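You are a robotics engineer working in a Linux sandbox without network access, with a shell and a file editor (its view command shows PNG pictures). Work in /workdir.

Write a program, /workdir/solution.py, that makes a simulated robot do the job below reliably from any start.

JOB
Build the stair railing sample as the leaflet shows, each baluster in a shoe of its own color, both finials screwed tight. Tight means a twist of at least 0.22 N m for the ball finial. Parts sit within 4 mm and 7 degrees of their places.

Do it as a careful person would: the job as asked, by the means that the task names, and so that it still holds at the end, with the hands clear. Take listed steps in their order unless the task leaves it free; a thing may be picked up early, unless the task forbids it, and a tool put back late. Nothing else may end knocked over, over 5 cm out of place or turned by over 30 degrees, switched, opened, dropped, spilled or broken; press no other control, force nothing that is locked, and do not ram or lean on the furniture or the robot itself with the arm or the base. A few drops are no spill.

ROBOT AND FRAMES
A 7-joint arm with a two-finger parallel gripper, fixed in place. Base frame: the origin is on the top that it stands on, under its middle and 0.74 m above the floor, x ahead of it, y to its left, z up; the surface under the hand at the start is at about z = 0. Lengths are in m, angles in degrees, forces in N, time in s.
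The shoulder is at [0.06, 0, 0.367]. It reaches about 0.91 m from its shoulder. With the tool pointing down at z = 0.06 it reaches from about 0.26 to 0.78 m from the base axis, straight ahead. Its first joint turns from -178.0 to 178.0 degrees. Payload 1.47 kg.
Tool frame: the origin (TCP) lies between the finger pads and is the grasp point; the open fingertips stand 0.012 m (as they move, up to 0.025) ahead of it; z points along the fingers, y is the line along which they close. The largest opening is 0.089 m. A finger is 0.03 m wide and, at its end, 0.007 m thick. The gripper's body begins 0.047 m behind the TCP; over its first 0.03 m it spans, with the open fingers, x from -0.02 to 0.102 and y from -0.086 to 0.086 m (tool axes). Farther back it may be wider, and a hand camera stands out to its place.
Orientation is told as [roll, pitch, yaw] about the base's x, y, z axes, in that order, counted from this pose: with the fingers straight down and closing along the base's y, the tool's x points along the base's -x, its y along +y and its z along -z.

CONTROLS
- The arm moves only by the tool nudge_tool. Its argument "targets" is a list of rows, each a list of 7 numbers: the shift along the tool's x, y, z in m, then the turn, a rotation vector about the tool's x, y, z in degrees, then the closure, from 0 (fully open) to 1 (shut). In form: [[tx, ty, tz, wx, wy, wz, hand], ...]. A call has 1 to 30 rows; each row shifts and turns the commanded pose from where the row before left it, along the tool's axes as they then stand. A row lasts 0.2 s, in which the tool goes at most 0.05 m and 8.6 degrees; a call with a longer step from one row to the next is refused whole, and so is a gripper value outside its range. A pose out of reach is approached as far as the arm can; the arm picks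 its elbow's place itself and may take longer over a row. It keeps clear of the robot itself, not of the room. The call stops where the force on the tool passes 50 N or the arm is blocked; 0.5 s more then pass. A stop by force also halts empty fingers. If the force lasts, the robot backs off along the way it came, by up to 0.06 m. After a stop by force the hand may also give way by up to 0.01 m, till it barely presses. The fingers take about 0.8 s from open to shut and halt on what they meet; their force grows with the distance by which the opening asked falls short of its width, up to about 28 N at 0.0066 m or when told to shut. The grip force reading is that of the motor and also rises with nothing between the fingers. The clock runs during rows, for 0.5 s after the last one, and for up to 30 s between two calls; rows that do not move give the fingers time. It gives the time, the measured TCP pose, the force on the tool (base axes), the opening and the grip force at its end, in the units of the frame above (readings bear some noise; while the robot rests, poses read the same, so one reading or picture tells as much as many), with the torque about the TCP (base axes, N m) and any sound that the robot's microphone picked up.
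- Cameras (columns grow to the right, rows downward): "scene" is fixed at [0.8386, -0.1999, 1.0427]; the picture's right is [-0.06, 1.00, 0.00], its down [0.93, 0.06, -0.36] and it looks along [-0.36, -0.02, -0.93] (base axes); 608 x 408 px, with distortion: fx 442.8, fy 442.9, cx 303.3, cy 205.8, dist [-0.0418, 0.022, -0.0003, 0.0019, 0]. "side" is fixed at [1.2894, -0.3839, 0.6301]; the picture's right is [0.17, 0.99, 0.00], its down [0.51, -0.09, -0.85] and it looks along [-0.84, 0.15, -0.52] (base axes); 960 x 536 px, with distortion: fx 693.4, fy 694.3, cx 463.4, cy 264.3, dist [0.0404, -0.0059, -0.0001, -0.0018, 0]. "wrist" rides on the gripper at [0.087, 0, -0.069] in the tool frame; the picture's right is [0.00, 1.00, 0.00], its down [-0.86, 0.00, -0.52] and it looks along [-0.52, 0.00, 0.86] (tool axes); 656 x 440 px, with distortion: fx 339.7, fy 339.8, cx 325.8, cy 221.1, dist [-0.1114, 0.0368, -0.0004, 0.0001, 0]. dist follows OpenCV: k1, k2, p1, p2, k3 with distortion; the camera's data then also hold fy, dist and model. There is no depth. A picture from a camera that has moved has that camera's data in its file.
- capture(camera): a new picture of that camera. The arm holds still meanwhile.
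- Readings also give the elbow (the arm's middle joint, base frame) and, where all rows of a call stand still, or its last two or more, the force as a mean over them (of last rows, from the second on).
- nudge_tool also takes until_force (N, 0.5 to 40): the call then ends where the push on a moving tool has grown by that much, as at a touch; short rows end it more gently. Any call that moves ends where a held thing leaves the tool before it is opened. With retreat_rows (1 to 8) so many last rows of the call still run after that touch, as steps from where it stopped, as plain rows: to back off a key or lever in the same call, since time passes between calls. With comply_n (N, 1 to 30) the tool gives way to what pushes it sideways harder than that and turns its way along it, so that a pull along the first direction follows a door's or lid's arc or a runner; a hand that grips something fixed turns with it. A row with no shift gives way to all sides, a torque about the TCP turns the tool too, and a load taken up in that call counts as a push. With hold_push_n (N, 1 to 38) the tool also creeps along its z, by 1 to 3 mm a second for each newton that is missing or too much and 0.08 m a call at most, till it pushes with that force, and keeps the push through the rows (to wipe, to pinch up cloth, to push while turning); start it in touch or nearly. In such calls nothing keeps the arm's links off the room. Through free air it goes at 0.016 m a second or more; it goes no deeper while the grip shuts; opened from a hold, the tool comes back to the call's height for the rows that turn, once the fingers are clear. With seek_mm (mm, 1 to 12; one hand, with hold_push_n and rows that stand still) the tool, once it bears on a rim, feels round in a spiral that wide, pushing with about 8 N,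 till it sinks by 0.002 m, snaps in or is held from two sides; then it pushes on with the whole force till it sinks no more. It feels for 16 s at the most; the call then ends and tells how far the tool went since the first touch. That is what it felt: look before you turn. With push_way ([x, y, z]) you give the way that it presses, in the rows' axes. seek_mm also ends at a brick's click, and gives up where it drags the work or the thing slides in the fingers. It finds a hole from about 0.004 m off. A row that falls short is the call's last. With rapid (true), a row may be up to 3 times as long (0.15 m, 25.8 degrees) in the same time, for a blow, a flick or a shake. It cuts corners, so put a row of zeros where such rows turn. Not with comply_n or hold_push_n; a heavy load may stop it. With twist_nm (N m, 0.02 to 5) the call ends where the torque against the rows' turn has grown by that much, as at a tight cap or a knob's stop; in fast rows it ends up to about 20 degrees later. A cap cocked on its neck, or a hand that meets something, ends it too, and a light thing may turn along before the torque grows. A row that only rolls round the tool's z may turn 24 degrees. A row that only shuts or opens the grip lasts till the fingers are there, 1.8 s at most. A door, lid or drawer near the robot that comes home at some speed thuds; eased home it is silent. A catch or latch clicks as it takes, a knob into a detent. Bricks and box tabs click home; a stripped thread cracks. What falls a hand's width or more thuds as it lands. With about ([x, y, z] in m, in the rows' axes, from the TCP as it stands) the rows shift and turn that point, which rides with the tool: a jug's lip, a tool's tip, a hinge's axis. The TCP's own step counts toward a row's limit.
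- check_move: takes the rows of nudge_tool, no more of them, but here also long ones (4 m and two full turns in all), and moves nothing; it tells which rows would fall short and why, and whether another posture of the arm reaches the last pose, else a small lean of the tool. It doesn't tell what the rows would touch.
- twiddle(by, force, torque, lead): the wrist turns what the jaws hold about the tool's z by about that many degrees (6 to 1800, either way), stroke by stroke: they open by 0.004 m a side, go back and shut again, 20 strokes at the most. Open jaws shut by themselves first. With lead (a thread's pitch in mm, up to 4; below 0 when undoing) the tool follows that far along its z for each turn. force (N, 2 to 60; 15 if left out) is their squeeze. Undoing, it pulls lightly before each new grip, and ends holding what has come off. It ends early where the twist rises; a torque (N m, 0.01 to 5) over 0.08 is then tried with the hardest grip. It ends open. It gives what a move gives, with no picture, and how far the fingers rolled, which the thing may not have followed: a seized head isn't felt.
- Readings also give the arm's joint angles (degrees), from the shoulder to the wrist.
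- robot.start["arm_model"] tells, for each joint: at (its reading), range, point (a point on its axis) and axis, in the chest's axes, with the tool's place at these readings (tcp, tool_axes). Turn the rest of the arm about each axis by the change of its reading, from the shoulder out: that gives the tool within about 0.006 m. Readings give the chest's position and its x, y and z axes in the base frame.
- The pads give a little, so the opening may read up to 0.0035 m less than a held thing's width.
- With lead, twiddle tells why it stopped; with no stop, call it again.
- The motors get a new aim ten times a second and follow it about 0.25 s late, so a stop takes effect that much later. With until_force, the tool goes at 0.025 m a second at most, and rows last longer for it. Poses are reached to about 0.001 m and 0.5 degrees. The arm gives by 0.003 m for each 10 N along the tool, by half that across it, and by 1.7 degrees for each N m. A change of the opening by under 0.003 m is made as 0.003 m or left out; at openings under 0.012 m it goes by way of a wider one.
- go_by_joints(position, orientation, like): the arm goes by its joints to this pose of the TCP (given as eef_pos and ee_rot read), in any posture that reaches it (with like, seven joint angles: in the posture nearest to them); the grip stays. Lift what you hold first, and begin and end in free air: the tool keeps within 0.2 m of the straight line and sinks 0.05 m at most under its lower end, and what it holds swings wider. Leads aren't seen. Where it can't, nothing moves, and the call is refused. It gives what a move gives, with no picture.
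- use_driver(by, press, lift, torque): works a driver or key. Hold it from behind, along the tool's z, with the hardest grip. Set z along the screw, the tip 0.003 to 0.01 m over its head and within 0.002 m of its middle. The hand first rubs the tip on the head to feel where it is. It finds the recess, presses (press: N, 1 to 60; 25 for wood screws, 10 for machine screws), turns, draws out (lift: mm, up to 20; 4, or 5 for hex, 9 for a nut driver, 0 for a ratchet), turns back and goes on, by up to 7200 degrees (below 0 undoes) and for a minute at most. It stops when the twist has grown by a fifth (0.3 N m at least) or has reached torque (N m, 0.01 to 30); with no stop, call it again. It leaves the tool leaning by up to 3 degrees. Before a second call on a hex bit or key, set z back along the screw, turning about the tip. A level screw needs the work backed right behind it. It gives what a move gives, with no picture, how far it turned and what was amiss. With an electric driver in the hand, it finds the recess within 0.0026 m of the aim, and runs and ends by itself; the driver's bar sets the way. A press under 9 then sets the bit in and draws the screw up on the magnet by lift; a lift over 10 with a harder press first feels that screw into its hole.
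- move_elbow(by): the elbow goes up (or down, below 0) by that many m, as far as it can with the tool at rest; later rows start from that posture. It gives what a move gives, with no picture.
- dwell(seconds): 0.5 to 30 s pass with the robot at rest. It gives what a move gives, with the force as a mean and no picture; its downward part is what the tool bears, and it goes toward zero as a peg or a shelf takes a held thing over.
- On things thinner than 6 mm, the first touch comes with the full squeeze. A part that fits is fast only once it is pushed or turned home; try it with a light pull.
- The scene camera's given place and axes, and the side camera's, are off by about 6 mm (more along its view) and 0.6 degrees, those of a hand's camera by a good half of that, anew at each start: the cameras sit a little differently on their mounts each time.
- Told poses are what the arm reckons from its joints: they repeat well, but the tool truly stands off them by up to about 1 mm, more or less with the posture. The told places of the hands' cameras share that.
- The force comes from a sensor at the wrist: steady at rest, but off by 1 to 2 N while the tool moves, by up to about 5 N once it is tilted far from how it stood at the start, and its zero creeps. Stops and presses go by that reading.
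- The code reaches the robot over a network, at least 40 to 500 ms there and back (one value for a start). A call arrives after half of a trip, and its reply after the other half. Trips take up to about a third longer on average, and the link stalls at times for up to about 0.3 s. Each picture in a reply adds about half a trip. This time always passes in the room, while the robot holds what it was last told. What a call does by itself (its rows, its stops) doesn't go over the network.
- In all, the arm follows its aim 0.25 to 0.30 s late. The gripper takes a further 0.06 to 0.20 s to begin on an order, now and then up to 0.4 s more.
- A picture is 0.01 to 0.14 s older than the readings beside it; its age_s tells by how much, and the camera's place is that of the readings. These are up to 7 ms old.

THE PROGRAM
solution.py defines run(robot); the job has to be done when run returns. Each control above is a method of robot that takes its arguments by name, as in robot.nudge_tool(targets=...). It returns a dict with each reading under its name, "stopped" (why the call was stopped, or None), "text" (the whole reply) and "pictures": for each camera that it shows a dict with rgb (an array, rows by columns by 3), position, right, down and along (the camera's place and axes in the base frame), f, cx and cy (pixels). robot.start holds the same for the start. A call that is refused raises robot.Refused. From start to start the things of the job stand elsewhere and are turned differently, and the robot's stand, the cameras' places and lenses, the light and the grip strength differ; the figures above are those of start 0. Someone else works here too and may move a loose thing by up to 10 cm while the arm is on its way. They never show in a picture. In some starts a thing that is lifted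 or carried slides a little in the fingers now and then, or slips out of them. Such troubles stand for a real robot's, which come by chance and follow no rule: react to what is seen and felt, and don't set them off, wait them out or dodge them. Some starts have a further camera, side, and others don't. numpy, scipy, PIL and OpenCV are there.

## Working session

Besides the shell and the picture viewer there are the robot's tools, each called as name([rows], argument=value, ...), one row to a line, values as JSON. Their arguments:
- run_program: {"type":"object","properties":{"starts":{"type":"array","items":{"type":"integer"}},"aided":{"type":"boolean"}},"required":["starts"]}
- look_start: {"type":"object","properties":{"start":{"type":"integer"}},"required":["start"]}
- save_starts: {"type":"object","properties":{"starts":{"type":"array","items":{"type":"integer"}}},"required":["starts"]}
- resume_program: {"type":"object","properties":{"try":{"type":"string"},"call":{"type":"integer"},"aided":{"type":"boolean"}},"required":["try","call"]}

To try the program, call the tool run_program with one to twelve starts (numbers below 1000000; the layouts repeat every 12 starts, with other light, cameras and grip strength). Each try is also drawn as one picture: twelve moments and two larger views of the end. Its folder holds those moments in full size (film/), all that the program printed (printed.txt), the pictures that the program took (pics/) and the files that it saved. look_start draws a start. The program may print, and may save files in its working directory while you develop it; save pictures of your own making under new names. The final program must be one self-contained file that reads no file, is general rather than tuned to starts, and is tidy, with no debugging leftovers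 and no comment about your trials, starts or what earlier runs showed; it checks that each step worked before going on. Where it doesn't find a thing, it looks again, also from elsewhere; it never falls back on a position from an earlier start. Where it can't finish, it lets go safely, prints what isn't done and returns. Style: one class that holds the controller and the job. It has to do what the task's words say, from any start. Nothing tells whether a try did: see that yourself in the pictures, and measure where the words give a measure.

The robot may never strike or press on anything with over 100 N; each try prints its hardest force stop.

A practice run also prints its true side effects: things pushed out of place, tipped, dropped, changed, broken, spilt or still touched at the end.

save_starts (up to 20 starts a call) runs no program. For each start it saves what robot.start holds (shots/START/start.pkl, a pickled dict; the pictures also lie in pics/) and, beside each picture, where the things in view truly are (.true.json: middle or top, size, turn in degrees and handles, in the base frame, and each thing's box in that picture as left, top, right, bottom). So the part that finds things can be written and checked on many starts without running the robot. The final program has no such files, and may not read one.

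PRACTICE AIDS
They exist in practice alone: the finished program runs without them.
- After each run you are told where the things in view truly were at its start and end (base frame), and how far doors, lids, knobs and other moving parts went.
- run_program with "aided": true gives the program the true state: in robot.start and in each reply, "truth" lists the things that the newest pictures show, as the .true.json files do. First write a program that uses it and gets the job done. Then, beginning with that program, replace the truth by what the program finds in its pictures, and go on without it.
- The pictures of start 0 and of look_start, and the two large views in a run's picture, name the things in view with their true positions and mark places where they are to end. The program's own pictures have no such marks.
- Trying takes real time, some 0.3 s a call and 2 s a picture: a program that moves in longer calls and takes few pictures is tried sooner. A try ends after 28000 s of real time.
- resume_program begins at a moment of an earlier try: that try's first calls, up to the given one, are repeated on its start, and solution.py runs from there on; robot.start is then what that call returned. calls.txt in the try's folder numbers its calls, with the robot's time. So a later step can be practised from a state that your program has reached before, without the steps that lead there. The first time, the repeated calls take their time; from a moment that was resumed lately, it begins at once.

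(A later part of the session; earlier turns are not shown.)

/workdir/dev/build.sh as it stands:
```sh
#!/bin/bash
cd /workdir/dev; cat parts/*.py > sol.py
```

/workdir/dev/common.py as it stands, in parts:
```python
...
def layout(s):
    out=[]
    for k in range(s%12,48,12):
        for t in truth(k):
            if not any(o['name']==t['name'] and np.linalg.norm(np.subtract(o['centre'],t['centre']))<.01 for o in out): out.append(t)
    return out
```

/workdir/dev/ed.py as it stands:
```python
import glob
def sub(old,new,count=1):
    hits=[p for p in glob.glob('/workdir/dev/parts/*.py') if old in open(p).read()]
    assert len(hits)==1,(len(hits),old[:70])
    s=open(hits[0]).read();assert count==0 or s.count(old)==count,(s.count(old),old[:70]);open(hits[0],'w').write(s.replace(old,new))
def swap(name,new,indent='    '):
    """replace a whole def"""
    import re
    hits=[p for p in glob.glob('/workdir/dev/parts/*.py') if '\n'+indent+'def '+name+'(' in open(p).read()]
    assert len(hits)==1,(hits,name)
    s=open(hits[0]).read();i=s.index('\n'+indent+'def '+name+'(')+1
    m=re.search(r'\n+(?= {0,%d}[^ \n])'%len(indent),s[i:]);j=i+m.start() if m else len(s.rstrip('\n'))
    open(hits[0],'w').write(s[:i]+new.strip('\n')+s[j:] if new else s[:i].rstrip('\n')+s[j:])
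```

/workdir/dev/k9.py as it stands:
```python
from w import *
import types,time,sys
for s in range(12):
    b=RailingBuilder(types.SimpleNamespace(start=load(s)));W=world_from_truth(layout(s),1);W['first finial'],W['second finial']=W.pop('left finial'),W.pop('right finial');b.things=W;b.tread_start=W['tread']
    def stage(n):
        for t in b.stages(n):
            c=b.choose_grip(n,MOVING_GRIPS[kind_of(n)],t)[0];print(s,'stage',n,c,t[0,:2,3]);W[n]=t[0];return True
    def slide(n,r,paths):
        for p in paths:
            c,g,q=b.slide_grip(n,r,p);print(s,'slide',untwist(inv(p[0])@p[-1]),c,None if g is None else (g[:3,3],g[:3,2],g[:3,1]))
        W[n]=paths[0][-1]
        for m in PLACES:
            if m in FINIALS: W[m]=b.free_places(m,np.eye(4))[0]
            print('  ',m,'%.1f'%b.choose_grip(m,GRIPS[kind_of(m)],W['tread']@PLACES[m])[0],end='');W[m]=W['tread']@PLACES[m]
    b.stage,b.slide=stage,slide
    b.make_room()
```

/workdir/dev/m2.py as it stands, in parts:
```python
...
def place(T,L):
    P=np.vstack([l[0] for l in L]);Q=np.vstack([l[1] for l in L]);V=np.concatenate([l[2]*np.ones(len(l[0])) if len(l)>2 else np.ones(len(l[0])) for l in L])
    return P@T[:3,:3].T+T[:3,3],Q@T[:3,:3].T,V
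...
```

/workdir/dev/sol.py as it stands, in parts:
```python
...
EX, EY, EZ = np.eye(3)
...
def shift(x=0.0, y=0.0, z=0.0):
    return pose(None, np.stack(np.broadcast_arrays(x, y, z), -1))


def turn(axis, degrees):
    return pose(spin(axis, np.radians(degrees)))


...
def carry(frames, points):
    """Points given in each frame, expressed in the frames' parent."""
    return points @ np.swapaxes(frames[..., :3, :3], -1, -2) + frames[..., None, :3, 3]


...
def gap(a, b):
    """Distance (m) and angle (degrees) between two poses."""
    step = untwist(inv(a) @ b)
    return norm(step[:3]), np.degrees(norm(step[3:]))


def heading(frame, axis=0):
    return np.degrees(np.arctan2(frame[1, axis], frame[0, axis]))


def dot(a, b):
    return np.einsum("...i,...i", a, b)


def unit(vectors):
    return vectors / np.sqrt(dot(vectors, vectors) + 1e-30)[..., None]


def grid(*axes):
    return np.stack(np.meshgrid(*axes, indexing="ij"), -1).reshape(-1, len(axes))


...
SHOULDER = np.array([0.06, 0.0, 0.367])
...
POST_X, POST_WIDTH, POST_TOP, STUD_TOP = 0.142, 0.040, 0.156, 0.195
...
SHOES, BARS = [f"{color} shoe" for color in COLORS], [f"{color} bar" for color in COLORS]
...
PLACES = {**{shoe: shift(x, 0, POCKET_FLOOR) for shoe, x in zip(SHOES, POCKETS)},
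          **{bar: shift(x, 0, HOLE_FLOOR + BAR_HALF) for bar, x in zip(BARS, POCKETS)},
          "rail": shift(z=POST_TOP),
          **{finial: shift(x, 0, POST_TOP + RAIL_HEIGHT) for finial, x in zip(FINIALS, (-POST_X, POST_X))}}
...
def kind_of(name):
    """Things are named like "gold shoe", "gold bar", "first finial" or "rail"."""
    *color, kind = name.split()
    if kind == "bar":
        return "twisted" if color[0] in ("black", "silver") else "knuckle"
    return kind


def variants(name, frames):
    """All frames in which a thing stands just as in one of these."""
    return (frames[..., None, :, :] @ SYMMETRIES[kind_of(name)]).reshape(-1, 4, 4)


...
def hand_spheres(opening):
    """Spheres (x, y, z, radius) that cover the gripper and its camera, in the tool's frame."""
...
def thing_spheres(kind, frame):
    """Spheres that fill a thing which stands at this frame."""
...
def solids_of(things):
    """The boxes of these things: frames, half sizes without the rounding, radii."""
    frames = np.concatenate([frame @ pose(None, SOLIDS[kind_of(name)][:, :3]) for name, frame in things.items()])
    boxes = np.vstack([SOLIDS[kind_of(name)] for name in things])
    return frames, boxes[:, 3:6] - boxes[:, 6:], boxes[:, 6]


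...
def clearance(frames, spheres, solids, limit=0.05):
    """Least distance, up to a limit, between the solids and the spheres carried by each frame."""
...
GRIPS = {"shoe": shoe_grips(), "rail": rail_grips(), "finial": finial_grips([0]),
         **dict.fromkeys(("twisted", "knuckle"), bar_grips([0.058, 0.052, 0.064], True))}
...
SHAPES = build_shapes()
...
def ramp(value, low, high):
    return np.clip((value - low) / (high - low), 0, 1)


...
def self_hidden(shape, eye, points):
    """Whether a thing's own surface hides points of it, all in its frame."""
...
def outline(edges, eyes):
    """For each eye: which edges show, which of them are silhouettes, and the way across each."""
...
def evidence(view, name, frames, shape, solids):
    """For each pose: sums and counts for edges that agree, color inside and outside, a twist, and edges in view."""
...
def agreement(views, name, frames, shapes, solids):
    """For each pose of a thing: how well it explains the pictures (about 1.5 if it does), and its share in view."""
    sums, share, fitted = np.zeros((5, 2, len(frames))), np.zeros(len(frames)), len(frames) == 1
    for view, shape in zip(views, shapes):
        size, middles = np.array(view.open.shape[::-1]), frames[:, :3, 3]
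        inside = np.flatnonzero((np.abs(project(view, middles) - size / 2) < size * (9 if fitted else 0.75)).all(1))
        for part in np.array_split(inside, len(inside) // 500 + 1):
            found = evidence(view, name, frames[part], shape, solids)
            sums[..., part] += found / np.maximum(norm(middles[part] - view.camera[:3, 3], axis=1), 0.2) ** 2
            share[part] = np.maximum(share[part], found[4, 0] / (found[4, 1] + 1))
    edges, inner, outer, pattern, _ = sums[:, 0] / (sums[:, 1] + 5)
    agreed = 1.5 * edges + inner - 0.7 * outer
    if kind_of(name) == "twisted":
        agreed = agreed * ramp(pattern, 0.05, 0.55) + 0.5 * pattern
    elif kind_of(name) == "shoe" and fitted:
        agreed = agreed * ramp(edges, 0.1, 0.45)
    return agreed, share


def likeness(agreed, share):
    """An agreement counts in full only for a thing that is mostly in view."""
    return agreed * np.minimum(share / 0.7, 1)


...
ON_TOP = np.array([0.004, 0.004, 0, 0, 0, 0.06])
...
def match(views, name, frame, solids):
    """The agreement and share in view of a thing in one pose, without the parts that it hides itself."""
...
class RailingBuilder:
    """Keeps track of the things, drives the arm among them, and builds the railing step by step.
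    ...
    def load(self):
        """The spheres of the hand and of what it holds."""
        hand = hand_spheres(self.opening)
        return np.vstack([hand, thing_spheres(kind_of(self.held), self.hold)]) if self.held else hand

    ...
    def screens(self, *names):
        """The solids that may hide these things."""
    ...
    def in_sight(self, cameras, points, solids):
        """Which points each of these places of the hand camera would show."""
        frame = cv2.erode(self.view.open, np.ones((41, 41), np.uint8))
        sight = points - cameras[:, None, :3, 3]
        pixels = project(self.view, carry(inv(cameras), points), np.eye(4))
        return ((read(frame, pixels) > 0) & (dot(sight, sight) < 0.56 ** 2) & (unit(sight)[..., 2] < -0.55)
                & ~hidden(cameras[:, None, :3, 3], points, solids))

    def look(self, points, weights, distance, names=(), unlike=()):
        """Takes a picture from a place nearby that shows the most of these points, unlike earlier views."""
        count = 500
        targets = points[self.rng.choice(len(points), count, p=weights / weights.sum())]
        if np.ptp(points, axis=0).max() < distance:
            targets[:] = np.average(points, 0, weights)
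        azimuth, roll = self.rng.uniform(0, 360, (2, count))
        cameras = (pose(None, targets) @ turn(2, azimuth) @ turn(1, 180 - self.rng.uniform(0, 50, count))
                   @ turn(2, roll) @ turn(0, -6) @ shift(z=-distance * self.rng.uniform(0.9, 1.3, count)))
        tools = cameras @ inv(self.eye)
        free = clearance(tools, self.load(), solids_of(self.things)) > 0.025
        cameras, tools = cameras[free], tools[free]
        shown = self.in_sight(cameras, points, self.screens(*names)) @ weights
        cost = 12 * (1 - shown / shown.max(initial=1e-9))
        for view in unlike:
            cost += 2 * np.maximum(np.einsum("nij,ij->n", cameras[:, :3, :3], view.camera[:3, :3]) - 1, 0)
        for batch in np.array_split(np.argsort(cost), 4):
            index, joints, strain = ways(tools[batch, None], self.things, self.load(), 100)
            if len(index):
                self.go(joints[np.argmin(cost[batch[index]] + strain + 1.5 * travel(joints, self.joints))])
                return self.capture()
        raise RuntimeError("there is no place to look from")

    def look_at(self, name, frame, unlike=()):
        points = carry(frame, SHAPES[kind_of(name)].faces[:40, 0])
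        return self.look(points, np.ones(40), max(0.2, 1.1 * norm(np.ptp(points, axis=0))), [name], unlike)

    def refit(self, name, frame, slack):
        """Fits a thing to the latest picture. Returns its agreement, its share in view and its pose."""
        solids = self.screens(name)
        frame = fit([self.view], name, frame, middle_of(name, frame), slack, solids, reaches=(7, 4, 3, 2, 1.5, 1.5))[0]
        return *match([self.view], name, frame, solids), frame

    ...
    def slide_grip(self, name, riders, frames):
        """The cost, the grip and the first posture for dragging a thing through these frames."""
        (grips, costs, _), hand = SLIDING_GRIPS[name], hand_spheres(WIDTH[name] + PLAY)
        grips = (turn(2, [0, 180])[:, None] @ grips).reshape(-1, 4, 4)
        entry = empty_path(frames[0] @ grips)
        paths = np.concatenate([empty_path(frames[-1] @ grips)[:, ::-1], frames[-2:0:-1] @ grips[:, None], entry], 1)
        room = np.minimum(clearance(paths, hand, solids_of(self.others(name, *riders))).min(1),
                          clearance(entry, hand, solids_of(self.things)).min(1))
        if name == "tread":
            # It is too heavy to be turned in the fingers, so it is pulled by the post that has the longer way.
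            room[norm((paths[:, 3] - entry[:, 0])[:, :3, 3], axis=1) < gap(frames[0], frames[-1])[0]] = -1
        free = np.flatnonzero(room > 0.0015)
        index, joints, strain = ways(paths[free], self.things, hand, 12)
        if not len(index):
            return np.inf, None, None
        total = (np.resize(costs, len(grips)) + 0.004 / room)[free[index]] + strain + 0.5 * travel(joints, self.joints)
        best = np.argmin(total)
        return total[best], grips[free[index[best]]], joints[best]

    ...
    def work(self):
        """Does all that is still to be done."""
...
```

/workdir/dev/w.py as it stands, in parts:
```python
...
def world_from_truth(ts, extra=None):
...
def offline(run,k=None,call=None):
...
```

```bash
cd /workdir/dev && cat > k11.py <<'EOF'
from w import *
import types,time,sys
s=10
b=RailingBuilder(types.SimpleNamespace(start=load(s)));W=world_from_truth(layout(s),1);W['first finial'],W['second finial']=W.pop('left finial'),W.pop('right finial');b.things=W;T=W['tread'];del W['rail']
for a in (-18,-24):
  W['tread']=T@shift(-.09)@turn(2,a)@shift(.09)
  for m in SHOES[:3]: W[m]=W['tread']@PLACES[m]
  m='copper shoe';g,c,f=GRIPS['shoe'];tools=variants(m,W['tread']@PLACES[m])[:,None]@g
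  print(a,'pocket',(W['tread']@PLACES[m])[:3,3],'heading',heading(W['tread']))
  C={n:np.minimum(clearance(tools,hand_spheres(.038),solids_of({n:W[n]})),clearance(tools,hand_spheres(.03),solids_of({n:W[n]}))) for n in('tread','stand','silver shoe')};A=np.min(list(C.values()),0)
  for w in range(4):
    o=[]
    for p in range(-80,81,16):
        k=np.flatnonzero(f==p);j=k[np.argmax(A[w,k])];o.append('%d:%.0f%s'%(p,A[w,j]*1e3,min(C,key=lambda n:C[n][w,j])[:2]))
    print(w,*o)
EOF
OMP_NUM_THREADS=1 python k11.py
```

```text
-18 pocket [ 0.172 -0.159  0.027] heading 31.000000000000007
0 -80:-16tr -64:-19tr -48:-14tr -32:-17st -16:-12st 0:-13tr 16:-11tr 32:-11tr 48:-11tr 64:-11tr 80:-10tr
1 -80:-3tr -64:-1tr -48:0tr -32:-1tr -16:-9tr 0:-26tr 16:-9tr 32:-10st 48:-26st 64:-38st 80:-36st
2 -80:-10tr -64:-10tr -48:-11tr -32:-11tr -16:-11tr 0:-11tr 16:-16tr 32:-17st 48:-10tr 64:-8tr 80:-26tr
3 -80:-36st -64:-38st -48:-25st -32:-20st -16:-15st 0:-26tr 16:-9tr 32:-1tr 48:0tr 64:-1tr 80:-3tr
-24 pocket [ 0.181 -0.175  0.027] heading 25.0
0 -80:-16tr -64:-19tr -48:-10tr -32:-7st -16:-5tr 0:-13tr 16:-11tr 32:-11tr 48:-11tr 64:-11tr 80:-10tr
1 -80:-3tr -64:-1tr -48:0tr -32:-1tr -16:-9tr 0:-26tr 16:-9tr 32:-8st 48:-26st 64:-38st 80:-36st
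2 -80:-10tr -64:-10tr -48:-11tr -32:-11tr -16:-11tr 0:-11tr 16:-11tr 32:-7st 48:-4tr 64:-8tr 80:-26tr
3 -80:-36st -64:-38st -48:-24st -32:-20st -16:-15st 0:-26tr 16:-9tr 32:-1tr 48:0tr 64:-1tr 80:-3tr
```

```bash
cd /workdir && python -c "
import cv2,numpy as np
a=cv2.imread('shots/10/pics/000_side.png');b=cv2.imread('shots/10/pics/000_scene.png');print(a.shape,b.shape)
cv2.imwrite('out/a.png',np.hstack([cv2.resize(a[60:360,330:650],None,fx=2,fy=2,interpolation=2),cv2.resize(b[0:200,220:420],None,fx=3,fy=3,interpolation=2)]))"
```

```text
(536, 960, 3) (408, 608, 3)
```

View /workdir/out/a.png

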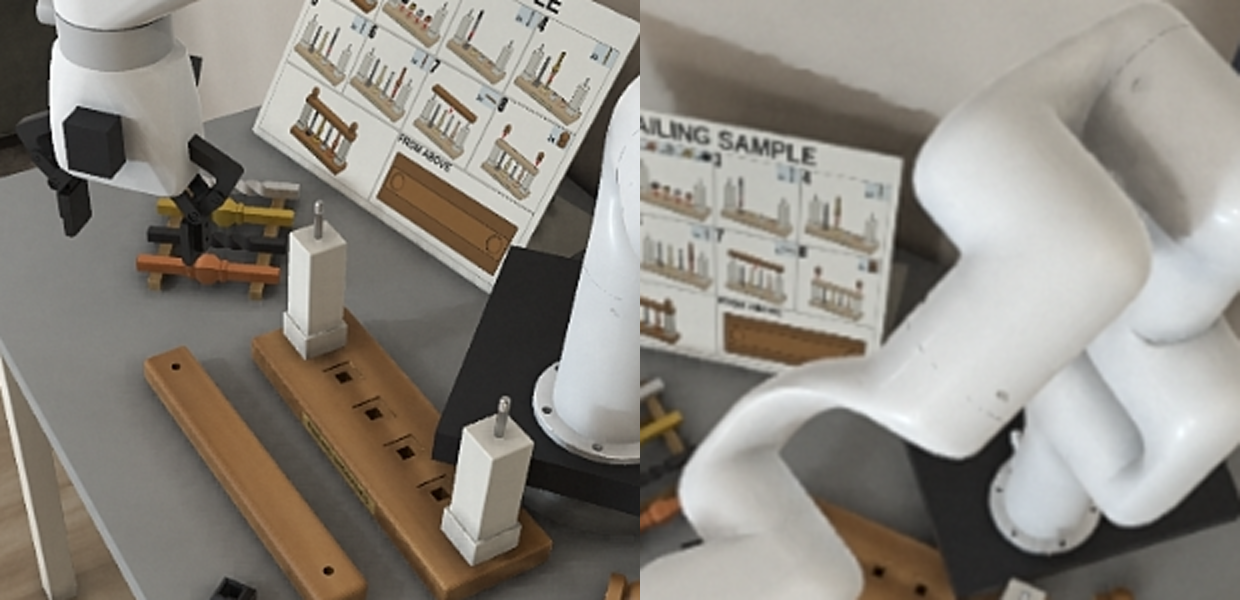

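```bash
cd /workdir/dev && python - <<'EOF'
from ed import *
swap('make_room','''
    def crowding(self, treads):
        """For each place of the tread: by how much the robot's own stand would be in the way of the work."""
        fingers = np.c_[grid(np.linspace(-0.08, 0.08, 9), [-0.055, 0, 0.055], [0.09]), np.full(27, 0.015)]
        room = clearance(treads, fingers, solids_of({"stand": self.things["stand"]}))
        posts = norm(carry(treads, np.outer([-POST_X, POST_X], EX))[..., :2] - SHOULDER[:2], axis=-1).min(-1)
        return np.maximum(0.012 - room, 0) + np.maximum(0.23 - posts, 0)

    def make_room(self):
        """Draws the tread a little away from the robot's stand where it has to, but not out of its place."""
        start = self.things["tread"]
        pivot = shift(-0.09 * np.sign(carry(inv(start), SHOULDER[None])[0, 0]))
        steps = grid(np.arange(-0.04, 0.041, 0.005), np.arange(-24, 25, 2))[:, None] * np.linspace(0, 1, 7)[:, None]
        paths = start @ pivot @ shift(steps[..., 0]) @ turn(2, steps[..., 1]) @ inv(pivot)
        paths = paths[[np.less(gap(self.tread_start, path[-1]), [0.043, 25]).all() for path in paths]]
        gains = self.crowding(start) - self.crowding(paths[:, -1])
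        paths = paths[np.argsort(-gains)[:min((gains > 0.012).sum(), 5)]]
        if not len(paths):
            return
        for part in PLACES:
            if clearance(paths[0], thing_spheres("tread", np.eye(4)), solids_of({part: self.things[part]})).min() < 0.035:
                self.stage(part)
        if self.slide("tread", [], paths) and self.crowding(self.things["tread"]) < self.crowding(start) - 0.005:
            self.make_room()
''')
EOF
sh build.sh; sed -i 's/for p in paths:/for p in paths[:2]:/' k9.py; OMP_NUM_THREADS=1 python k9.py
```

```text
10 stage rail 7.719225632559943 [ 0.073 -0.451]
10 slide [-0.018 -0.037  0.     0.     0.    -0.419] 3.835086311415213 (array([ 0.142, -0.014,  0.108]), array([ 0.   ,  0.866, -0.5  ]), array([-1.,  0.,  0.]))
10 slide [-0.013 -0.037  0.     0.     0.    -0.419] 3.831052404213714 (array([ 0.142, -0.014,  0.108]), array([ 0.   ,  0.866, -0.5  ]), array([-1.,  0.,  0.]))
   black shoe 12.8   gold shoe 11.2   silver shoe 11.9   copper shoe inf   black bar 11.5   gold bar 12.4   silver bar 13.1   copper bar 11.7   rail 7.6   first finial 6.9   second finial 7.9
```

```bash
cd /workdir/dev && cat > k11.py <<'EOF'
from w import *
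import types,time,sys
s=10
b=RailingBuilder(types.SimpleNamespace(start=load(s)));W=world_from_truth(layout(s),1);W['first finial'],W['second finial']=W.pop('left finial'),W.pop('right finial');b.things=W;T=W['tread'];del W['rail']
g,c,f=GRIPS['shoe'];k=np.abs(f)<70;g,c,f=g[k],c[k],f[k]
for piv,a,dx in ((-.09,-24,-.01),(-.09,-24,.01),(-.09,-24,.03),(-.09,-27,0),(-.09,-27,.01),(-.09,-27,.02),(-.09,-32,0),(-.09,-38,0),(-.14,-18,0)):
  W['tread']=T@shift(piv+dx)@turn(2,a)@shift(-piv);o=[]
  for m in SHOES[2:]:
    tools=variants(m,W['tread']@PLACES[m])[:,None]@g;S=solids_of({n:W[n] for n in('tread','stand')})
    A=np.minimum(clearance(tools,hand_spheres(.038),S),clearance(tools,hand_spheres(.03),S));St=clearance(tools,hand_spheres(.038),solids_of({'stand':np.eye(4)}))
    o.append('%s %.1f stand %.0f'%(m,A.max()*1e3,St[A>.0015].max(initial=-1)*1e3))
  print(piv,a,dx,'gap %.3f %.0f'%gap(T,W['tread']),'crowd %.3f'%b.crowding(W['tread']),*o)
EOF
OMP_NUM_THREADS=1 python k11.py
```

```text
-0.09 -24 -0.01 gap 0.041 24 crowd 0.024 silver shoe 6.3 stand 50 copper shoe 0.4 stand -1000
-0.09 -24 0.01 gap 0.037 24 crowd 0.030 silver shoe 6.3 stand 43 copper shoe 0.7 stand -1000
-0.09 -24 0.03 gap 0.043 24 crowd 0.037 silver shoe 6.3 stand 38 copper shoe 3.1 stand 14
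-0.09 -27 0 gap 0.042 27 crowd 0.025 silver shoe 6.3 stand 50 copper shoe 0.4 stand -1000
-0.09 -27 0.01 gap 0.041 27 crowd 0.025 silver shoe 6.3 stand 50 copper shoe 3.1 stand 6
-0.09 -27 0.02 gap 0.042 27 crowd 0.031 silver shoe 6.3 stand 47 copper shoe 3.1 stand 13
-0.09 -32 0 gap 0.050 32 crowd 0.011 silver shoe 6.3 stand 50 copper shoe 3.1 stand 11
-0.09 -38 0 gap 0.059 38 crowd 0.000 silver shoe 6.3 stand 50 copper shoe 3.1 stand 27
-0.14 -18 0 gap 0.044 18 crowd 0.038 silver shoe 6.3 stand 48 copper shoe 0.4 stand -1000
```

```bash
cd /workdir/dev && python - <<'EOF'
from ed import *
sub('''        fingers = np.c_[grid(np.linspace(-0.08, 0.08, 9), [-0.055, 0, 0.055], [0.09]), np.full(27, 0.015)]
''','''        fingers = np.c_[grid([-0.064, 0.064], [-0.055, 0, 0.055], [0.09]), np.full(6, 0.015)]
''')
sub("np.maximum(0.012 - room, 0) + np.maximum(0.23 - posts, 0)","np.maximum(0.012 - room, 0) + np.maximum(0.2 - posts, 0)")
sub("[0.043, 25]).all()","[0.044, 25]).all()")
sub("(gains > 0.012).sum()","(gains > 0.006).sum()")
EOF
sh build.sh; OMP_NUM_THREADS=1 python k9.py
```

```text
10 stage rail 7.719225632559943 [ 0.073 -0.451]
10 slide [ 0.022 -0.037  0.     0.     0.    -0.419] 3.294286953932146 (array([-0.153,  0.   ,  0.091]), array([ 0.707, -0.   , -0.707]), array([0., 1., 0.]))
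10 slide [ 0.017 -0.037  0.     0.     0.    -0.419] 3.8162765225300057 (array([ 0.142, -0.014,  0.108]), array([ 0.   ,  0.866, -0.5  ]), array([-1.,  0.,  0.]))
   black shoe 13.4   gold shoe 11.4   silver shoe 12.0   copper shoe 13.0   black bar 11.5   gold bar 12.3   silver bar 13.1   copper bar 11.7   rail 7.8   first finial 7.7   second finial 8.0
```

```bash
cd /workdir/dev && python - <<'EOF'
from ed import *
sub('''            room[norm((paths[:, 3] - entry[:, 0])[:, :3, 3], axis=1) < gap(frames[0], frames[-1])[0]] = -1
''','''            lengths = norm((frames[-1] @ grips - frames[0] @ grips)[:, :3, 3], axis=1)
            room[lengths < lengths.mean()] = -1
''')
EOF
sh build.sh; OMP_NUM_THREADS=1 python k9.py | head -2 | cut -c1-150; python -m pyflakes sol.py 2>&1 | head -3
```

```text
10 stage rail 7.719225632559943 [ 0.073 -0.451]
10 slide [ 0.022 -0.037  0.     0.     0.    -0.419] 3.8154111003083053 (array([ 0.142, -0.014,  0.108]), array([ 0.   ,  0.866, -0.5  ]), array([-1.,
python3.13: No module named pyflakes
```

run_program(starts=[10,6,13,21,23], aided=true)

```text
start 10: the program ran to its end; ended at 1328 s after 758 calls; force stops 0; side effects: none; picture: runs/023_start10/film.png
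truly, at the start (base frame, m): black baluster shoe middle [0.296, -0.251, 0.01], turned -6.0 degrees; black twisted baluster middle [-0.139, -0.448, 0.018], turned 12.0 degrees; gold baluster shoe middle [0.375, -0.049, 0.01], turned -101.0 degrees; gold knuckle baluster middle [-0.19, -0.459, 0.018], turned 12.0 degrees; silver baluster shoe middle [0.288, 0.078, 0.01], turned -78.0 degrees; silver twisted baluster middle [-0.241, -0.47, 0.018], turned 12.0 degrees; copper baluster shoe middle [0.379, -0.14, 0.01], turned -27.0 degrees; copper knuckle baluster middle [-0.089, -0.437, 0.018], turned 12.0 degrees; oak handrail middle [0.163, -0.291, 0.014], turned 51.0 degrees; ball finial middle [0.182, 0.061, 0.018], turned -90.0 degrees; ball finial middle [0.367, 0.055, 0.018], turned -147.0 degrees; stair tread middle [0.082, -0.181, 0.098], turned 49.0 degrees
truly, at the end (base frame, m): 
Trouble: the arm was stopped on its way.
Trouble: the silver bar is not where it was.
Trouble: the silver bar is not where it was.
Trouble: the silver bar is not where it was.
Trouble: the silver bar is not where it was.
Trouble: the silver bar is not where it was.
Trouble: the silver bar is not where it was.
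Trouble: the silver bar is not where it was.
Trouble: the silver bar is not where it was.
Trouble: there is no grip on the second finial.
Trouble: there is no grip on the second finial.
Trouble: there is no grip on the second finial.
Trouble: there is no grip on the second finial.
Trouble: there is no grip on the second finial.
Trouble: there is no grip on the second finial.
Trouble: there is no grip on the second finial.
Trouble: there is no grip on the second finial.
Trouble: there is no grip on the second finial.
Trouble: there is no grip on the second finial.
Not done: the second finial is not built in.

start 6: the program ran to its end; ended at 2104 s after 628 calls; force stops 0; side effects: none; picture: runs/023_start6/film.png
truly, at the start (base frame, m): black baluster shoe middle [0.173, 0.105, 0.01], turned 140.0 degrees; black twisted baluster middle [0.632, -0.387, 0.018], turned 134.0 degrees; gold baluster shoe middle [0.434, 0.1, 0.01], turned 33.0 degrees; gold knuckle baluster middle [0.669, -0.425, 0.018], turned 134.0 degrees; silver baluster shoe middle [0.462, -0.017, 0.01], turned 3.0 degrees; silver twisted baluster middle [0.705, -0.462, 0.018], turned 134.0 degrees; copper baluster shoe middle [0.523, 0.026, 0.01], turned 62.0 degrees; copper knuckle baluster middle [0.596, -0.35, 0.018], turned 134.0 degrees; oak handrail middle [0.401, -0.243, 0.014], turned -40.0 degrees; ball finial middle [0.313, 0.043, 0.018], turned -146.0 degrees; ball finial middle [0.4, 0.156, 0.018], turned -143.0 degrees; stair tread middle [0.442, -0.153, 0.098], turned 139.0 degrees
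truly, at the end (base frame, m): black baluster shoe middle [0.506, -0.208, 0.037], turned -41.0 degrees; black twisted baluster middle [0.506, -0.208, 0.088], turned -41.0 degrees; gold baluster shoe middle [0.463, -0.171, 0.037], turned 49.0 degrees; gold knuckle baluster middle [0.463, -0.171, 0.088], turned -40.0 degrees; silver baluster shoe middle [0.421, -0.136, 0.037], turned 49.0 degrees; silver twisted baluster middle [0.421, -0.135, 0.088], turned -41.0 degrees; copper baluster shoe middle [0.378, -0.098, 0.037], turned 139.0 degrees; copper knuckle baluster middle [0.681, -0.335, 0.018], turned -137.0 degrees; oak handrail middle [0.401, -0.243, 0.014], turned -40.0 degrees; ball finial middle [0.313, 0.043, 0.018], turned -146.0 degrees; ball finial middle [0.4, 0.156, 0.018], turned -143.0 degrees
Trouble: the silver bar is not where it was.
Trouble: the silver bar is not where it was.
Trouble: the silver bar is not where it was.
Trouble: the silver bar is not where it was.
Trouble: the silver bar is not where it was.
Trouble: the silver bar does not show in its place.
Trouble: the silver bar is not to be found.
Trouble: the silver bar is not to be found.
Trouble: the silver bar is not to be found.
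Trouble: the arm was stopped on its way.
Not done: the silver bar is not built in; the copper bar is not built in; the rail is not built in; the first finial is not built in; the second finial is not built in; the baluster rest is not back in its place.

start 13: the program ran to its end; ended at 3739 s after 1331 calls; force stops 0; side effects: none; picture: runs/023_start13/film.png
truly, at the start (base frame, m): black baluster shoe middle [0.529, -0.011, 0.01], turned -3.0 degrees; black twisted baluster middle [0.627, -0.449, 0.018], turned 151.0 degrees; gold baluster shoe middle [0.504, 0.044, 0.01], turned 110.0 degrees; gold knuckle baluster middle [0.672, -0.474, 0.018], turned 151.0 degrees; silver baluster shoe middle [0.198, 0.044, 0.01], turned 21.0 degrees; silver twisted baluster middle [0.718, -0.499, 0.018], turned 151.0 degrees; copper baluster shoe middle [0.649, -0.094, 0.01], turned -56.0 degrees; copper knuckle baluster middle [0.581, -0.424, 0.018], turned 151.0 degrees; oak handrail middle [0.544, -0.138, 0.014], turned 128.0 degrees; ball finial middle [0.379, 0.129, 0.018], turned 135.0 degrees; ball finial middle [0.295, -0.311, 0.018], turned -61.0 degrees; stair tread middle [0.453, -0.217, 0.098], turned 133.0 degrees
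truly, at the end (base frame, m): black baluster shoe middle [0.51, -0.278, 0.037], turned 43.0 degrees; black twisted baluster middle [0.51, -0.278, 0.088], turned -47.0 degrees; gold baluster shoe middle [0.473, -0.237, 0.037], turned 133.0 degrees; gold knuckle baluster middle [0.473, -0.237, 0.088], turned 133.0 degrees; silver baluster shoe middle [0.434, -0.196, 0.037], turned -138.0 degrees; silver twisted baluster middle [0.434, -0.196, 0.088], turned -48.0 degrees; copper baluster shoe middle [0.397, -0.155, 0.037], turned 133.0 degrees; copper knuckle baluster middle [0.655, -0.411, 0.018], turned -135.0 degrees; oak handrail middle [0.544, -0.138, 0.014], turned 128.0 degrees; ball finial middle [0.379, 0.129, 0.018], turned 135.0 degrees; ball finial middle [0.295, -0.311, 0.018], turned -61.0 degrees; stair tread middle [0.453, -0.217, 0.098], turned 133.0 degrees; baluster rest middle [0.71, -0.355, 0.006], turned -135.0 degrees; railing leaflet middle [0.492, -0.655, 0.133], turned 130.0 degrees
Trouble: there is no clear way.
Trouble: the gold shoe is not where it was.
Trouble: the black bar is not where it was.
Trouble: the black bar is not where it was.
Trouble: the black bar is not where it was.
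Trouble: the black bar is not where it was.
Trouble: the black bar is not where it was.
Trouble: the silver bar is not where it was.
Trouble: the silver bar does not show in its place.
Trouble: the silver bar is not to be found.
Trouble: the silver bar is not to be found.
Trouble: the silver bar is not to be found.
Trouble: the silver bar is not to be found.
Trouble: the silver bar is not to be found.
Trouble: the silver bar is not to be found.
Trouble: there is no place to look from.
Trouble: there is no place to look from.
Not done: the silver bar is not built in; the copper bar is not built in; the rail is not built in; the first finial is not built in; the second finial is not built in; the baluster rest is not back in its place.

start 21: the program ran to its end; ended at 702 s after 477 calls; force stops 0; side effects: none; picture: runs/023_start21/film.png
truly, at the start (base frame, m): black baluster shoe middle [0.345, -0.042, 0.01], turned 66.0 degrees; black twisted baluster middle [0.14, -0.666, 0.018], turned 92.0 degrees; gold baluster shoe middle [0.238, -0.116, 0.01], turned 42.0 degrees; gold knuckle baluster middle [0.141, -0.717, 0.018], turned 92.0 degrees; silver baluster shoe middle [0.327, -0.226, 0.01], turned 173.0 degrees; silver twisted baluster middle [0.143, -0.769, 0.018], turned 92.0 degrees; copper baluster shoe middle [0.387, -0.167, 0.01], turned -80.0 degrees; copper knuckle baluster middle [0.139, -0.614, 0.018], turned 92.0 degrees; oak handrail middle [0.401, -0.498, 0.014], turned -100.0 degrees; ball finial middle [0.041, -0.326, 0.018], turned 45.0 degrees; ball finial middle [0.18, 0.09, 0.018], turned 88.0 degrees; stair tread middle [0.19, -0.341, 0.098], turned 94.0 degrees
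truly, at the end (base frame, m): black baluster shoe middle [0.196, -0.425, 0.037], turned -176.0 degrees; black twisted baluster middle [0.196, -0.425, 0.088], turned -86.0 degrees; gold baluster shoe middle [0.192, -0.369, 0.037], turned -86.0 degrees; gold knuckle baluster middle [0.192, -0.369, 0.088], turned -86.0 degrees; silver baluster shoe middle [0.188, -0.313, 0.037], turned -177.0 degrees; silver twisted baluster middle [0.255, -0.715, 0.018], turned 136.0 degrees; copper baluster shoe middle [0.184, -0.258, 0.037], turned -86.0 degrees; copper knuckle baluster middle [0.143, -0.606, 0.018], turned 136.0 degrees; oak handrail middle [0.401, -0.498, 0.014], turned -100.0 degrees; ball finial middle [0.041, -0.326, 0.018], turned 45.0 degrees; ball finial middle [0.18, 0.09, 0.018], turned 88.0 degrees; baluster rest middle [0.199, -0.661, 0.006], turned 136.0 degrees; stair tread middle [0.19, -0.341, 0.098], turned 94.0 degrees; railing leaflet middle [-0.086, -0.663, 0.133], turned 95.0 degrees
Trouble: the silver bar is not where it was.
Trouble: the silver bar is not where it was.
Trouble: the silver bar is not where it was.
Trouble: the silver bar is not where it was.
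Trouble: the silver bar is not where it was.
Trouble: the silver bar is not where it was.
Trouble: the silver bar is not where it was.
Trouble: the silver bar is not where it was.
Trouble: the silver bar is not where it was.
Trouble: the silver bar is not where it was.
Not done: the silver bar is not built in; the copper bar is not built in; the rail is not built in; the first finial is not built in; the second finial is not built in; the baluster rest is not back in its place.

start 23: the program ran to its end; ended at 1544 s after 762 calls; force stops 0; side effects: finial on the floor; picture: runs/023_start23/film.png
truly, at the start (base frame, m): black baluster shoe middle [-0.006, 0.261, 0.01], turned 25.0 degrees; black twisted baluster middle [0.744, 0.272, 0.018], turned 150.0 degrees; gold baluster shoe middle [0.207, 0.129, 0.01], turned 117.0 degrees; gold knuckle baluster middle [0.789, 0.246, 0.018], turned 150.0 degrees; silver baluster shoe middle [0.373, 0.411, 0.01], turned 59.0 degrees; silver twisted baluster middle [0.834, 0.221, 0.018], turned 150.0 degrees; copper baluster shoe middle [0.182, 0.297, 0.01], turned -117.0 degrees; copper knuckle baluster middle [0.699, 0.298, 0.018], turned 150.0 degrees; oak handrail middle [0.386, 0.349, 0.014], turned -175.0 degrees; ball finial middle [0.089, 0.373, 0.018], turned 151.0 degrees; ball finial middle [0.197, 0.229, 0.018], turned -105.0 degrees
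truly, at the end (base frame, m): 
Trouble: the arm was stopped on its way.
Trouble: the first finial is not where it was.
Trouble: the first finial is not where it was.
Trouble: there is no grip on the first finial.
Trouble: there is no grip on the first finial.
Trouble: there is no clear way.
Trouble: there is no place to look from.
Trouble: there is no place to look from.
Trouble: there is no place to look from.
Trouble: there is no place to look from.
Not done: the first finial is not built in; the second finial is not built in; the baluster rest is not back in its place.
```

```bash
cd /workdir/dev && cat > k12.py <<'EOF'
from w import *
import glob,os,re,sys
for d in sorted(glob.glob('/workdir/runs/023*')):
    run=os.path.basename(d);pic=0;seen=set();L=None
    for l in open(d+'/log.txt'):
        if l.startswith('  pic'): pic=int(l.split()[1])
        m=re.match(r'\* (sits|seen) (black|silver) bar ([-\d.]+) ([\d.]+)',l)
        if m and sum(s[:2]==(m[1],m[2]) for s in seen)<(2 if m[1]=='seen' else 3):
            seen.add((m[1],m[2],pic));b,L=offline(run,pic);n=m[2]+' bar';sc,sh,F=b.refit(n,b.things[n],ON_TOP)
            shape=SHAPES['twisted'];eye=carry(inv(F),b.view.camera[None,:3,3])[0];e=shape.edges[outline(shape.edges,eye)[0]]
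            S=SimpleNamespace(edges=e[~self_hidden(shape,eye,e[:,0])],faces=shape.faces[~self_hidden(shape,eye,shape.faces[:,0])])
            E=evidence(b.view,n,F[None],S,b.screens(n))[...,0]
            print(run[4:],pic,m[1],m[2],'%.2f sh %.2f'%(sc,sh),(E[:4,0]/(E[:4,1]+.1)).round(2),'n',E[3,1],'ang %.0f d %.2f'%(np.degrees(np.arccos(abs(unit(eye)[2]))),norm(eye)))
EOF
OMP_NUM_THREADS=1 python k12.py
```

```text
start10 50 seen black 0.87 sh 0.99 [0.31 0.38 0.22 0.5 ] n 64.0 ang 28 d 0.24
start10 56 sits black 1.16 sh 0.85 [0.26 1.   0.65 0.54] n 64.0 ang 31 d 0.24
start10 64 seen silver 0.68 sh 0.99 [0.51 1.   0.33 0.24] n 64.0 ang 33 d 0.23
start10 67 seen silver 0.57 sh 0.99 [0.51 0.99 0.34 0.21] n 64.0 ang 32 d 0.23
start10 72 sits black 0.01 sh 0.65 [0.37 0.31 0.28 0.02] n 56.0 ang 10 d 0.24
start10 73 sits black 1.31 sh 0.79 [0.21 0.99 0.4  0.57] n 64.0 ang 29 d 0.23
start10 120 sits silver 1.36 sh 0.85 [0.45 0.76 0.1  0.47] n 64.0 ang 33 d 0.24
start13 57 seen black 0.62 sh 0.99 [0.26 0.53 0.24 0.35] n 64.0 ang 26 d 0.23
start13 75 seen black 0.57 sh 0.99 [0.27 0.1  0.09 0.44] n 64.0 ang 27 d 0.23
start13 154 sits black 0.48 sh 0.85 [0.32 0.98 0.22 0.2 ] n 64.0 ang 26 d 0.24
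start13 155 sits black 0.83 sh 0.81 [0.41 0.94 0.31 0.31] n 62.0 ang 29 d 0.23
start13 167 seen silver 0.43 sh 0.99 [0.45 0.98 0.33 0.17] n 64.0 ang 30 d 0.22
start13 170 seen silver 0.92 sh 0.99 [0.5  0.94 0.35 0.31] n 64.0 ang 30 d 0.23
start13 176 sits silver 0.26 sh 0.85 [0.29 0.19 0.27 0.22] n 64.0 ang 32 d 0.24
start13 177 sits silver 0.26 sh 0.76 [0.29 0.24 0.33 0.22] n 62.0 ang 35 d 0.20
start13 178 sits silver 0.19 sh 0.81 [0.34 0.45 0.15 0.12] n 64.0 ang 27 d 0.24
start21 41 seen black 0.73 sh 0.99 [0.28 0.93 0.34 0.31] n 64.0 ang 29 d 0.23
start21 50 sits black 0.74 sh 0.85 [0.34 0.99 0.19 0.27] n 64.0 ang 27 d 0.24
start21 58 seen silver 0.43 sh 0.99 [0.5  0.93 0.22 0.16] n 64.0 ang 30 d 0.23
start21 61 seen silver 0.49 sh 0.99 [0.47 0.94 0.23 0.19] n 64.0 ang 30 d 0.23
start21 66 sits black 0.02 sh 0.84 [0.41 0.97 0.4  0.05] n 64.0 ang 13 d 0.24
start21 67 sits black 0.46 sh 0.82 [0.34 0.7  0.28 0.22] n 64.0 ang 24 d 0.24
start23 39 seen black 1.02 sh 0.99 [0.35 0.45 0.23 0.52] n 64.0 ang 26 d 0.22
start23 45 sits black 0.78 sh 0.85 [0.36 1.   0.39 0.3 ] n 64.0 ang 28 d 0.23
start23 46 sits black 0.66 sh 0.80 [0.39 0.57 0.22 0.3 ] n 64.0 ang 20 d 0.23
start23 47 sits black 1.41 sh 0.79 [0.32 0.86 0.22 0.53] n 64.0 ang 26 d 0.23
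start23 58 seen silver 1.01 sh 0.99 [0.53 0.95 0.18 0.31] n 64.0 ang 30 d 0.22
start23 64 sits silver 0.88 sh 0.85 [0.29 0.62 0.23 0.42] n 64.0 ang 31 d 0.23
start6 48 seen black 1.11 sh 0.99 [0.29 0.69 0.33 0.52] n 64.0 ang 29 d 0.23
start6 54 sits black 1.24 sh 0.85 [0.35 0.99 0.22 0.43] n 64.0 ang 31 d 0.24
start6 62 seen silver 0.61 sh 0.99 [0.48 0.98 0.27 0.22] n 64.0 ang 30 d 0.23
start6 65 seen silver 0.59 sh 0.99 [0.48 0.97 0.26 0.21] n 64.0 ang 30 d 0.22
start6 70 sits black 0.22 sh 0.81 [0.32 0.81 0.37 0.13] n 64.0 ang 17 d 0.25
start6 71 sits black 0.62 sh 0.79 [0.33 0.89 0.21 0.25] n 64.0 ang 23 d 0.26
start6 98 sits silver 0.61 sh 0.82 [0.39 0.77 0.18 0.25] n 64.0 ang 28 d 0.25
start6 99 sits silver 0.67 sh 0.80 [0.36 0.23 0.44 0.5 ] n 64.0 ang 35 d 0.22
start6 100 sits silver 0.05 sh 0.79 [0.28 0.13 0.26 0.07] n 64.0 ang 20 d 0.25
```

```bash
cd /workdir/dev && python - <<'EOF'
from ed import *
sub('''    """For each pose of a thing: how well it explains the pictures (about 1.5 if it does), and its share in view."""
''','''    """For each pose of a thing: how well it explains the pictures (about 1.5 if it does), its share in view,
    and how surely it is more than a patch of that color."""
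''')
sub('''        agreed = agreed * ramp(pattern, 0.05, 0.55) + 0.5 * pattern
    elif kind_of(name) == "shoe" and fitted:
        agreed = agreed * ramp(edges, 0.1, 0.45)
    return agreed, share
''','''        return agreed + edges + 0.3 * pattern, share, ramp(pattern, 0.05, 0.55)
    return agreed, share, ramp(edges, 0.1, 0.45) if kind_of(name) == "shoe" and fitted else np.ones(len(frames))
''')
sub('''def likeness(agreed, share):
    """An agreement counts in full only for a thing that is mostly in view."""
    return agreed * np.minimum(share / 0.7, 1)''','''def likeness(agreed, share, distinct):
    """In a search, an agreement counts in full only for a distinct thing that is mostly in view."""
    return agreed * np.minimum(share / 0.7, 1) * distinct''')
sub("return *match([self.view], name, frame, solids), frame","return *match([self.view], name, frame, solids)[:2], frame")
sub('''    def look(self, points, weights, distance, names=(), unlike=()):''','''    def look(self, points, weights, distance, names=(), unlike=(), normals=None):''')
sub('''        shown = self.in_sight(cameras, points, self.screens(*names)) @ weights
''','''        facing = 1 if normals is None else np.abs(dot(unit(cameras[:, None, :3, 3] - points), normals))
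        shown = facing * self.in_sight(cameras, points, self.screens(*names)) @ weights
''')
swap('look_at','''
    def look_at(self, name, frame, unlike=()):
        faces = SHAPES[kind_of(name)].faces[:40]
        points, normals = carry(frame, faces[:, 0]), faces[:, 1] @ frame[:3, :3].T
        distance = max(0.2, 1.1 * norm(np.ptp(points, axis=0)))
        return self.look(points, np.ones(40), distance, [name], unlike, normals if name in BARS else None)
''')
EOF
sh build.sh; cd ../runs; for s in 10 6 23; do echo == $s; grep -B4 "TROUBLE the arm was stopped" 023_start$s/log.txt | cut -c1-260; done; echo; grep -A200 "INSTALL second" 023_start10/log.txt | grep -vE "^  #|pic" | head -24 | cut -c1-120
```

```text
== 10
  #123 go_by_joints REFUSED it found no way there; nothing moved {'position': [0.21, -0.289, 0.175], 'orientation': [-28.276, 15.695, 27.854], 'like': [-108.322, -19.186, 80.341, 171.402, 69.514, -9.902, 51.745]} from [-95.8, -8.3, 56.4, 171.2, 14.3, -2.8, 74.
  #124 go_by_joints REFUSED it found no way there; nothing moved {'position': [0.245, -0.268, 0.153], 'orientation': [-21.285, 12.267, 39.73], 'like': [-109.302, -14.549, 80.27, 169.446, 60.757, -5.215, 49.311]} from [-95.8, -8.3, 56.4, 171.2, 14.3, -2.8, 74.8
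  #125 nud t249 p[0.2546, -0.2628, 0.1478] r[-19.6, 11.2, 42.8] F[-0.4, 0.3, -0.6] M[-0.06, -0.06, 0.03] op0.0300  stopped in row 5: the arm was blocked (arm near the robot's body); the commanded pose is now the measured one
     TEXT stops so far: 1 | stopped in row 5: the arm was blocked (arm near the robot's body); the commanded pose is now the measured one
TROUBLE the arm was stopped on its way #125
== 6
  #626 go_ t2099 p[0.1955, -0.3778, 0.8505] r[101.5, 47.6, 105.0] F[-2.9, -2.3, 6.3] M[0.06, -0.86, -0.27] op0.0204  
     TEXT POSTURE OFF [-161.  106.  -92.   -4.  -96.   27.   34.]
  #627 go_ t2102 p[0.3309, -0.2884, 0.9928] r[90.9, 35.4, -80.4] F[-5.7, -0.1, 5.2] M[-0.09, 0.74, -0.04] op0.0204  the arm was blocked; the commanded pose is now the measured one
     TEXT the forearm leant on something, up to 83 N | hardest press of base, trunk or arm so far: 79 N | stops so far: 1 | stopped: the arm was blocked; the commanded pose is now the measured one | POSTURE OFF [-94.  28. -73.  17. -78. -14. -29.]
TROUBLE the arm was stopped on its way #627
== 23
  TRUEHOLD first finial [ -82.4 -260.2   81.1] tilt 88 est 0 yaw -105.00 est 90
* hold 0.59 [-0.1  0.1  0.5 -1.6  1.6 -0. ]
  #474 go_ t652 p[0.492, 0.3493, 0.1757] r[2.0, -0.6, -83.0] F[13.5, 6.2, 4.4] M[-0.71, 1.33, -0.11] op0.0000  the held thing left the tool; the commanded pose is now the measured one
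     TEXT stopped: the held thing left the tool; the commanded pose is now the measured one | POSTURE OFF [ 17.  -8. -22.  12.   3. -25.  -0.]
TROUBLE the arm was stopped on its way #474

INSTALL second finial call 690 cpu 175
TROUBLE there is no grip on the second finial #690
     TEXT stops so far: 1
     TEXT stops so far: 1
     TEXT stops so far: 1
* guess second finial 1.62 [182.6  37.3  17. ]
     TEXT stops so far: 1
     TEXT stops so far: 1
* close second finial 1.61 [183.3  38.   17. ]
INSTALL second finial call 697 cpu 180
TROUBLE there is no grip on the second finial #697
     TEXT stops so far: 1
     TEXT stops so far: 1
     TEXT stops so far: 1
* guess second finial 1.65 [182.5  37.5  17. ]
     TEXT stops so far: 1
     TEXT stops so far: 1
* close second finial 1.65 [183.   37.8  17. ]
INSTALL second finial call 704 cpu 186
TROUBLE there is no grip on the second finial #704
     TEXT stops so far: 1
     TEXT stops so far: 1
     TEXT stops so far: 1
     TEXT stops so far: 1
```

```bash
cd /workdir/runs; grep -A260 "INSTALL first" 023_start23/log.txt | grep -vE "^  #|pic|hold|POSTURE" | head -50 | cut -c1-130
```

```text
INSTALL first finial call 424 cpu 115
* grip first finial 10.21 -45.00 2.55 4.48
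* seen first finial 1.87 0.99 [ 0.1 -0.   0.9  0.  -4.7 -0.2]
  TRUEHOLD first finial [ 0.3 -0.9  0. ] tilt 88 est 88 yaw 151.00 est 61
* gripped [ 0.7 -0.2  0.5 -1.  -0.   1.1] [-0.5 -0.4  0.7  0.1 25.6 -0.1]
  TRUEHOLD first finial [-10.2  -0.2  70.1] tilt 88 est 88 yaw 151.00 est 61
  TRUEHOLD first finial [ 185.  -148.   -82.4] tilt 88 est 0 yaw -105.00 est 90
  TRUEHOLD first finial [ 185.2 -147.3 -113. ] tilt 88 est 0 yaw -105.00 est 90
  TRUEHOLD first finial [ 186.2 -147.7 -141.8] tilt 88 est 0 yaw -105.00 est 90
     TEXT stopped in row 10: the force on the tool changed by as much as was asked; the commanded pose now lies on the row's line,
* grip first finial 6.74 0.00 0.15 3.12
  OFF first finial [-231.3 -147.5   -5.5] tilt 88
* seen first finial 1.81 0.98 [0.2 0.6 0.  0.  0.  0.3]
  TRUEHOLD first finial [ -82.9 -260.7    6.4] tilt 88 est 0 yaw -105.00 est 90
* gripped [-0.2  0.4  0.3 -1.7  5.2 -0.3] [-0.6 -0.3 -0.  -1.4 11.1  0. ]
  TRUEHOLD first finial [ -82.4 -260.2   81.1] tilt 88 est 0 yaw -105.00 est 90
TROUBLE the arm was stopped on its way #474
     TEXT heard: thud, thud
* guess first finial 0.50 [799.4 163.5  17. ]
* close first finial 0.95 [797.5 160.2  17. ]
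* guess first finial 0.86 [748.1 159.9  17. ]
* close first finial 0.82 [758.3 159.9  17. ]
* guess first finial 0.69 [748.3 169.4  17. ]
* close first finial 0.70 [714.5 159.   17. ]
* guess first finial 0.61 [712.6 174.1  17. ]
* close first finial 0.67 [727.2 185.9  17. ]
* guess first finial 0.65 [712.5 174.9  17. ]
* close first finial 0.60 [704.3 183.9  17. ]
* guess first finial 0.60 [712.5 172.7  17. ]
* close first finial 0.85 [726.8 168.7  17. ]
INSTALL first finial call 524 cpu 221
* grip first finial inf -80.00 2.55 inf
* grip first finial 9.89 -75.00 2.55 4.32
  OFF first finial [-506.3   60.7    0.2] tilt 88
* seen first finial 0.61 0.95 [ 0.2  0.  -1.4  0.  -9.9 -0.3]
TROUBLE the first finial is not where it was #529
* guess first finial 0.88 [790.7 173.2  17. ]
* close first finial 0.65 [796.8 156.   17. ]
* guess first finial 0.86 [500.5 153.4  47. ]
* close first finial 0.53 [498.4 136.7  47. ]
* guess first finial 0.56 [494.7 138.3  47. ]
* close first finial 0.37 [485.9 158.    0. ]
* guess first finial 0.43 [816.9 172.5  17. ]
* guess first finial 0.70 [-95.2 434.8  17. ]
* close first finial 0.37 [-107.5  442.2    0. ]
* guess first finial 0.49 [279.  469.5  17. ]
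* close first finial 0.13 [319.7 454.9  17. ]
* guess first finial 0.46 [804.7 154.3  17. ]
* close first finial 0.75 [836.4 175.7  17. ]
INSTALL first finial call 588 cpu 336
```

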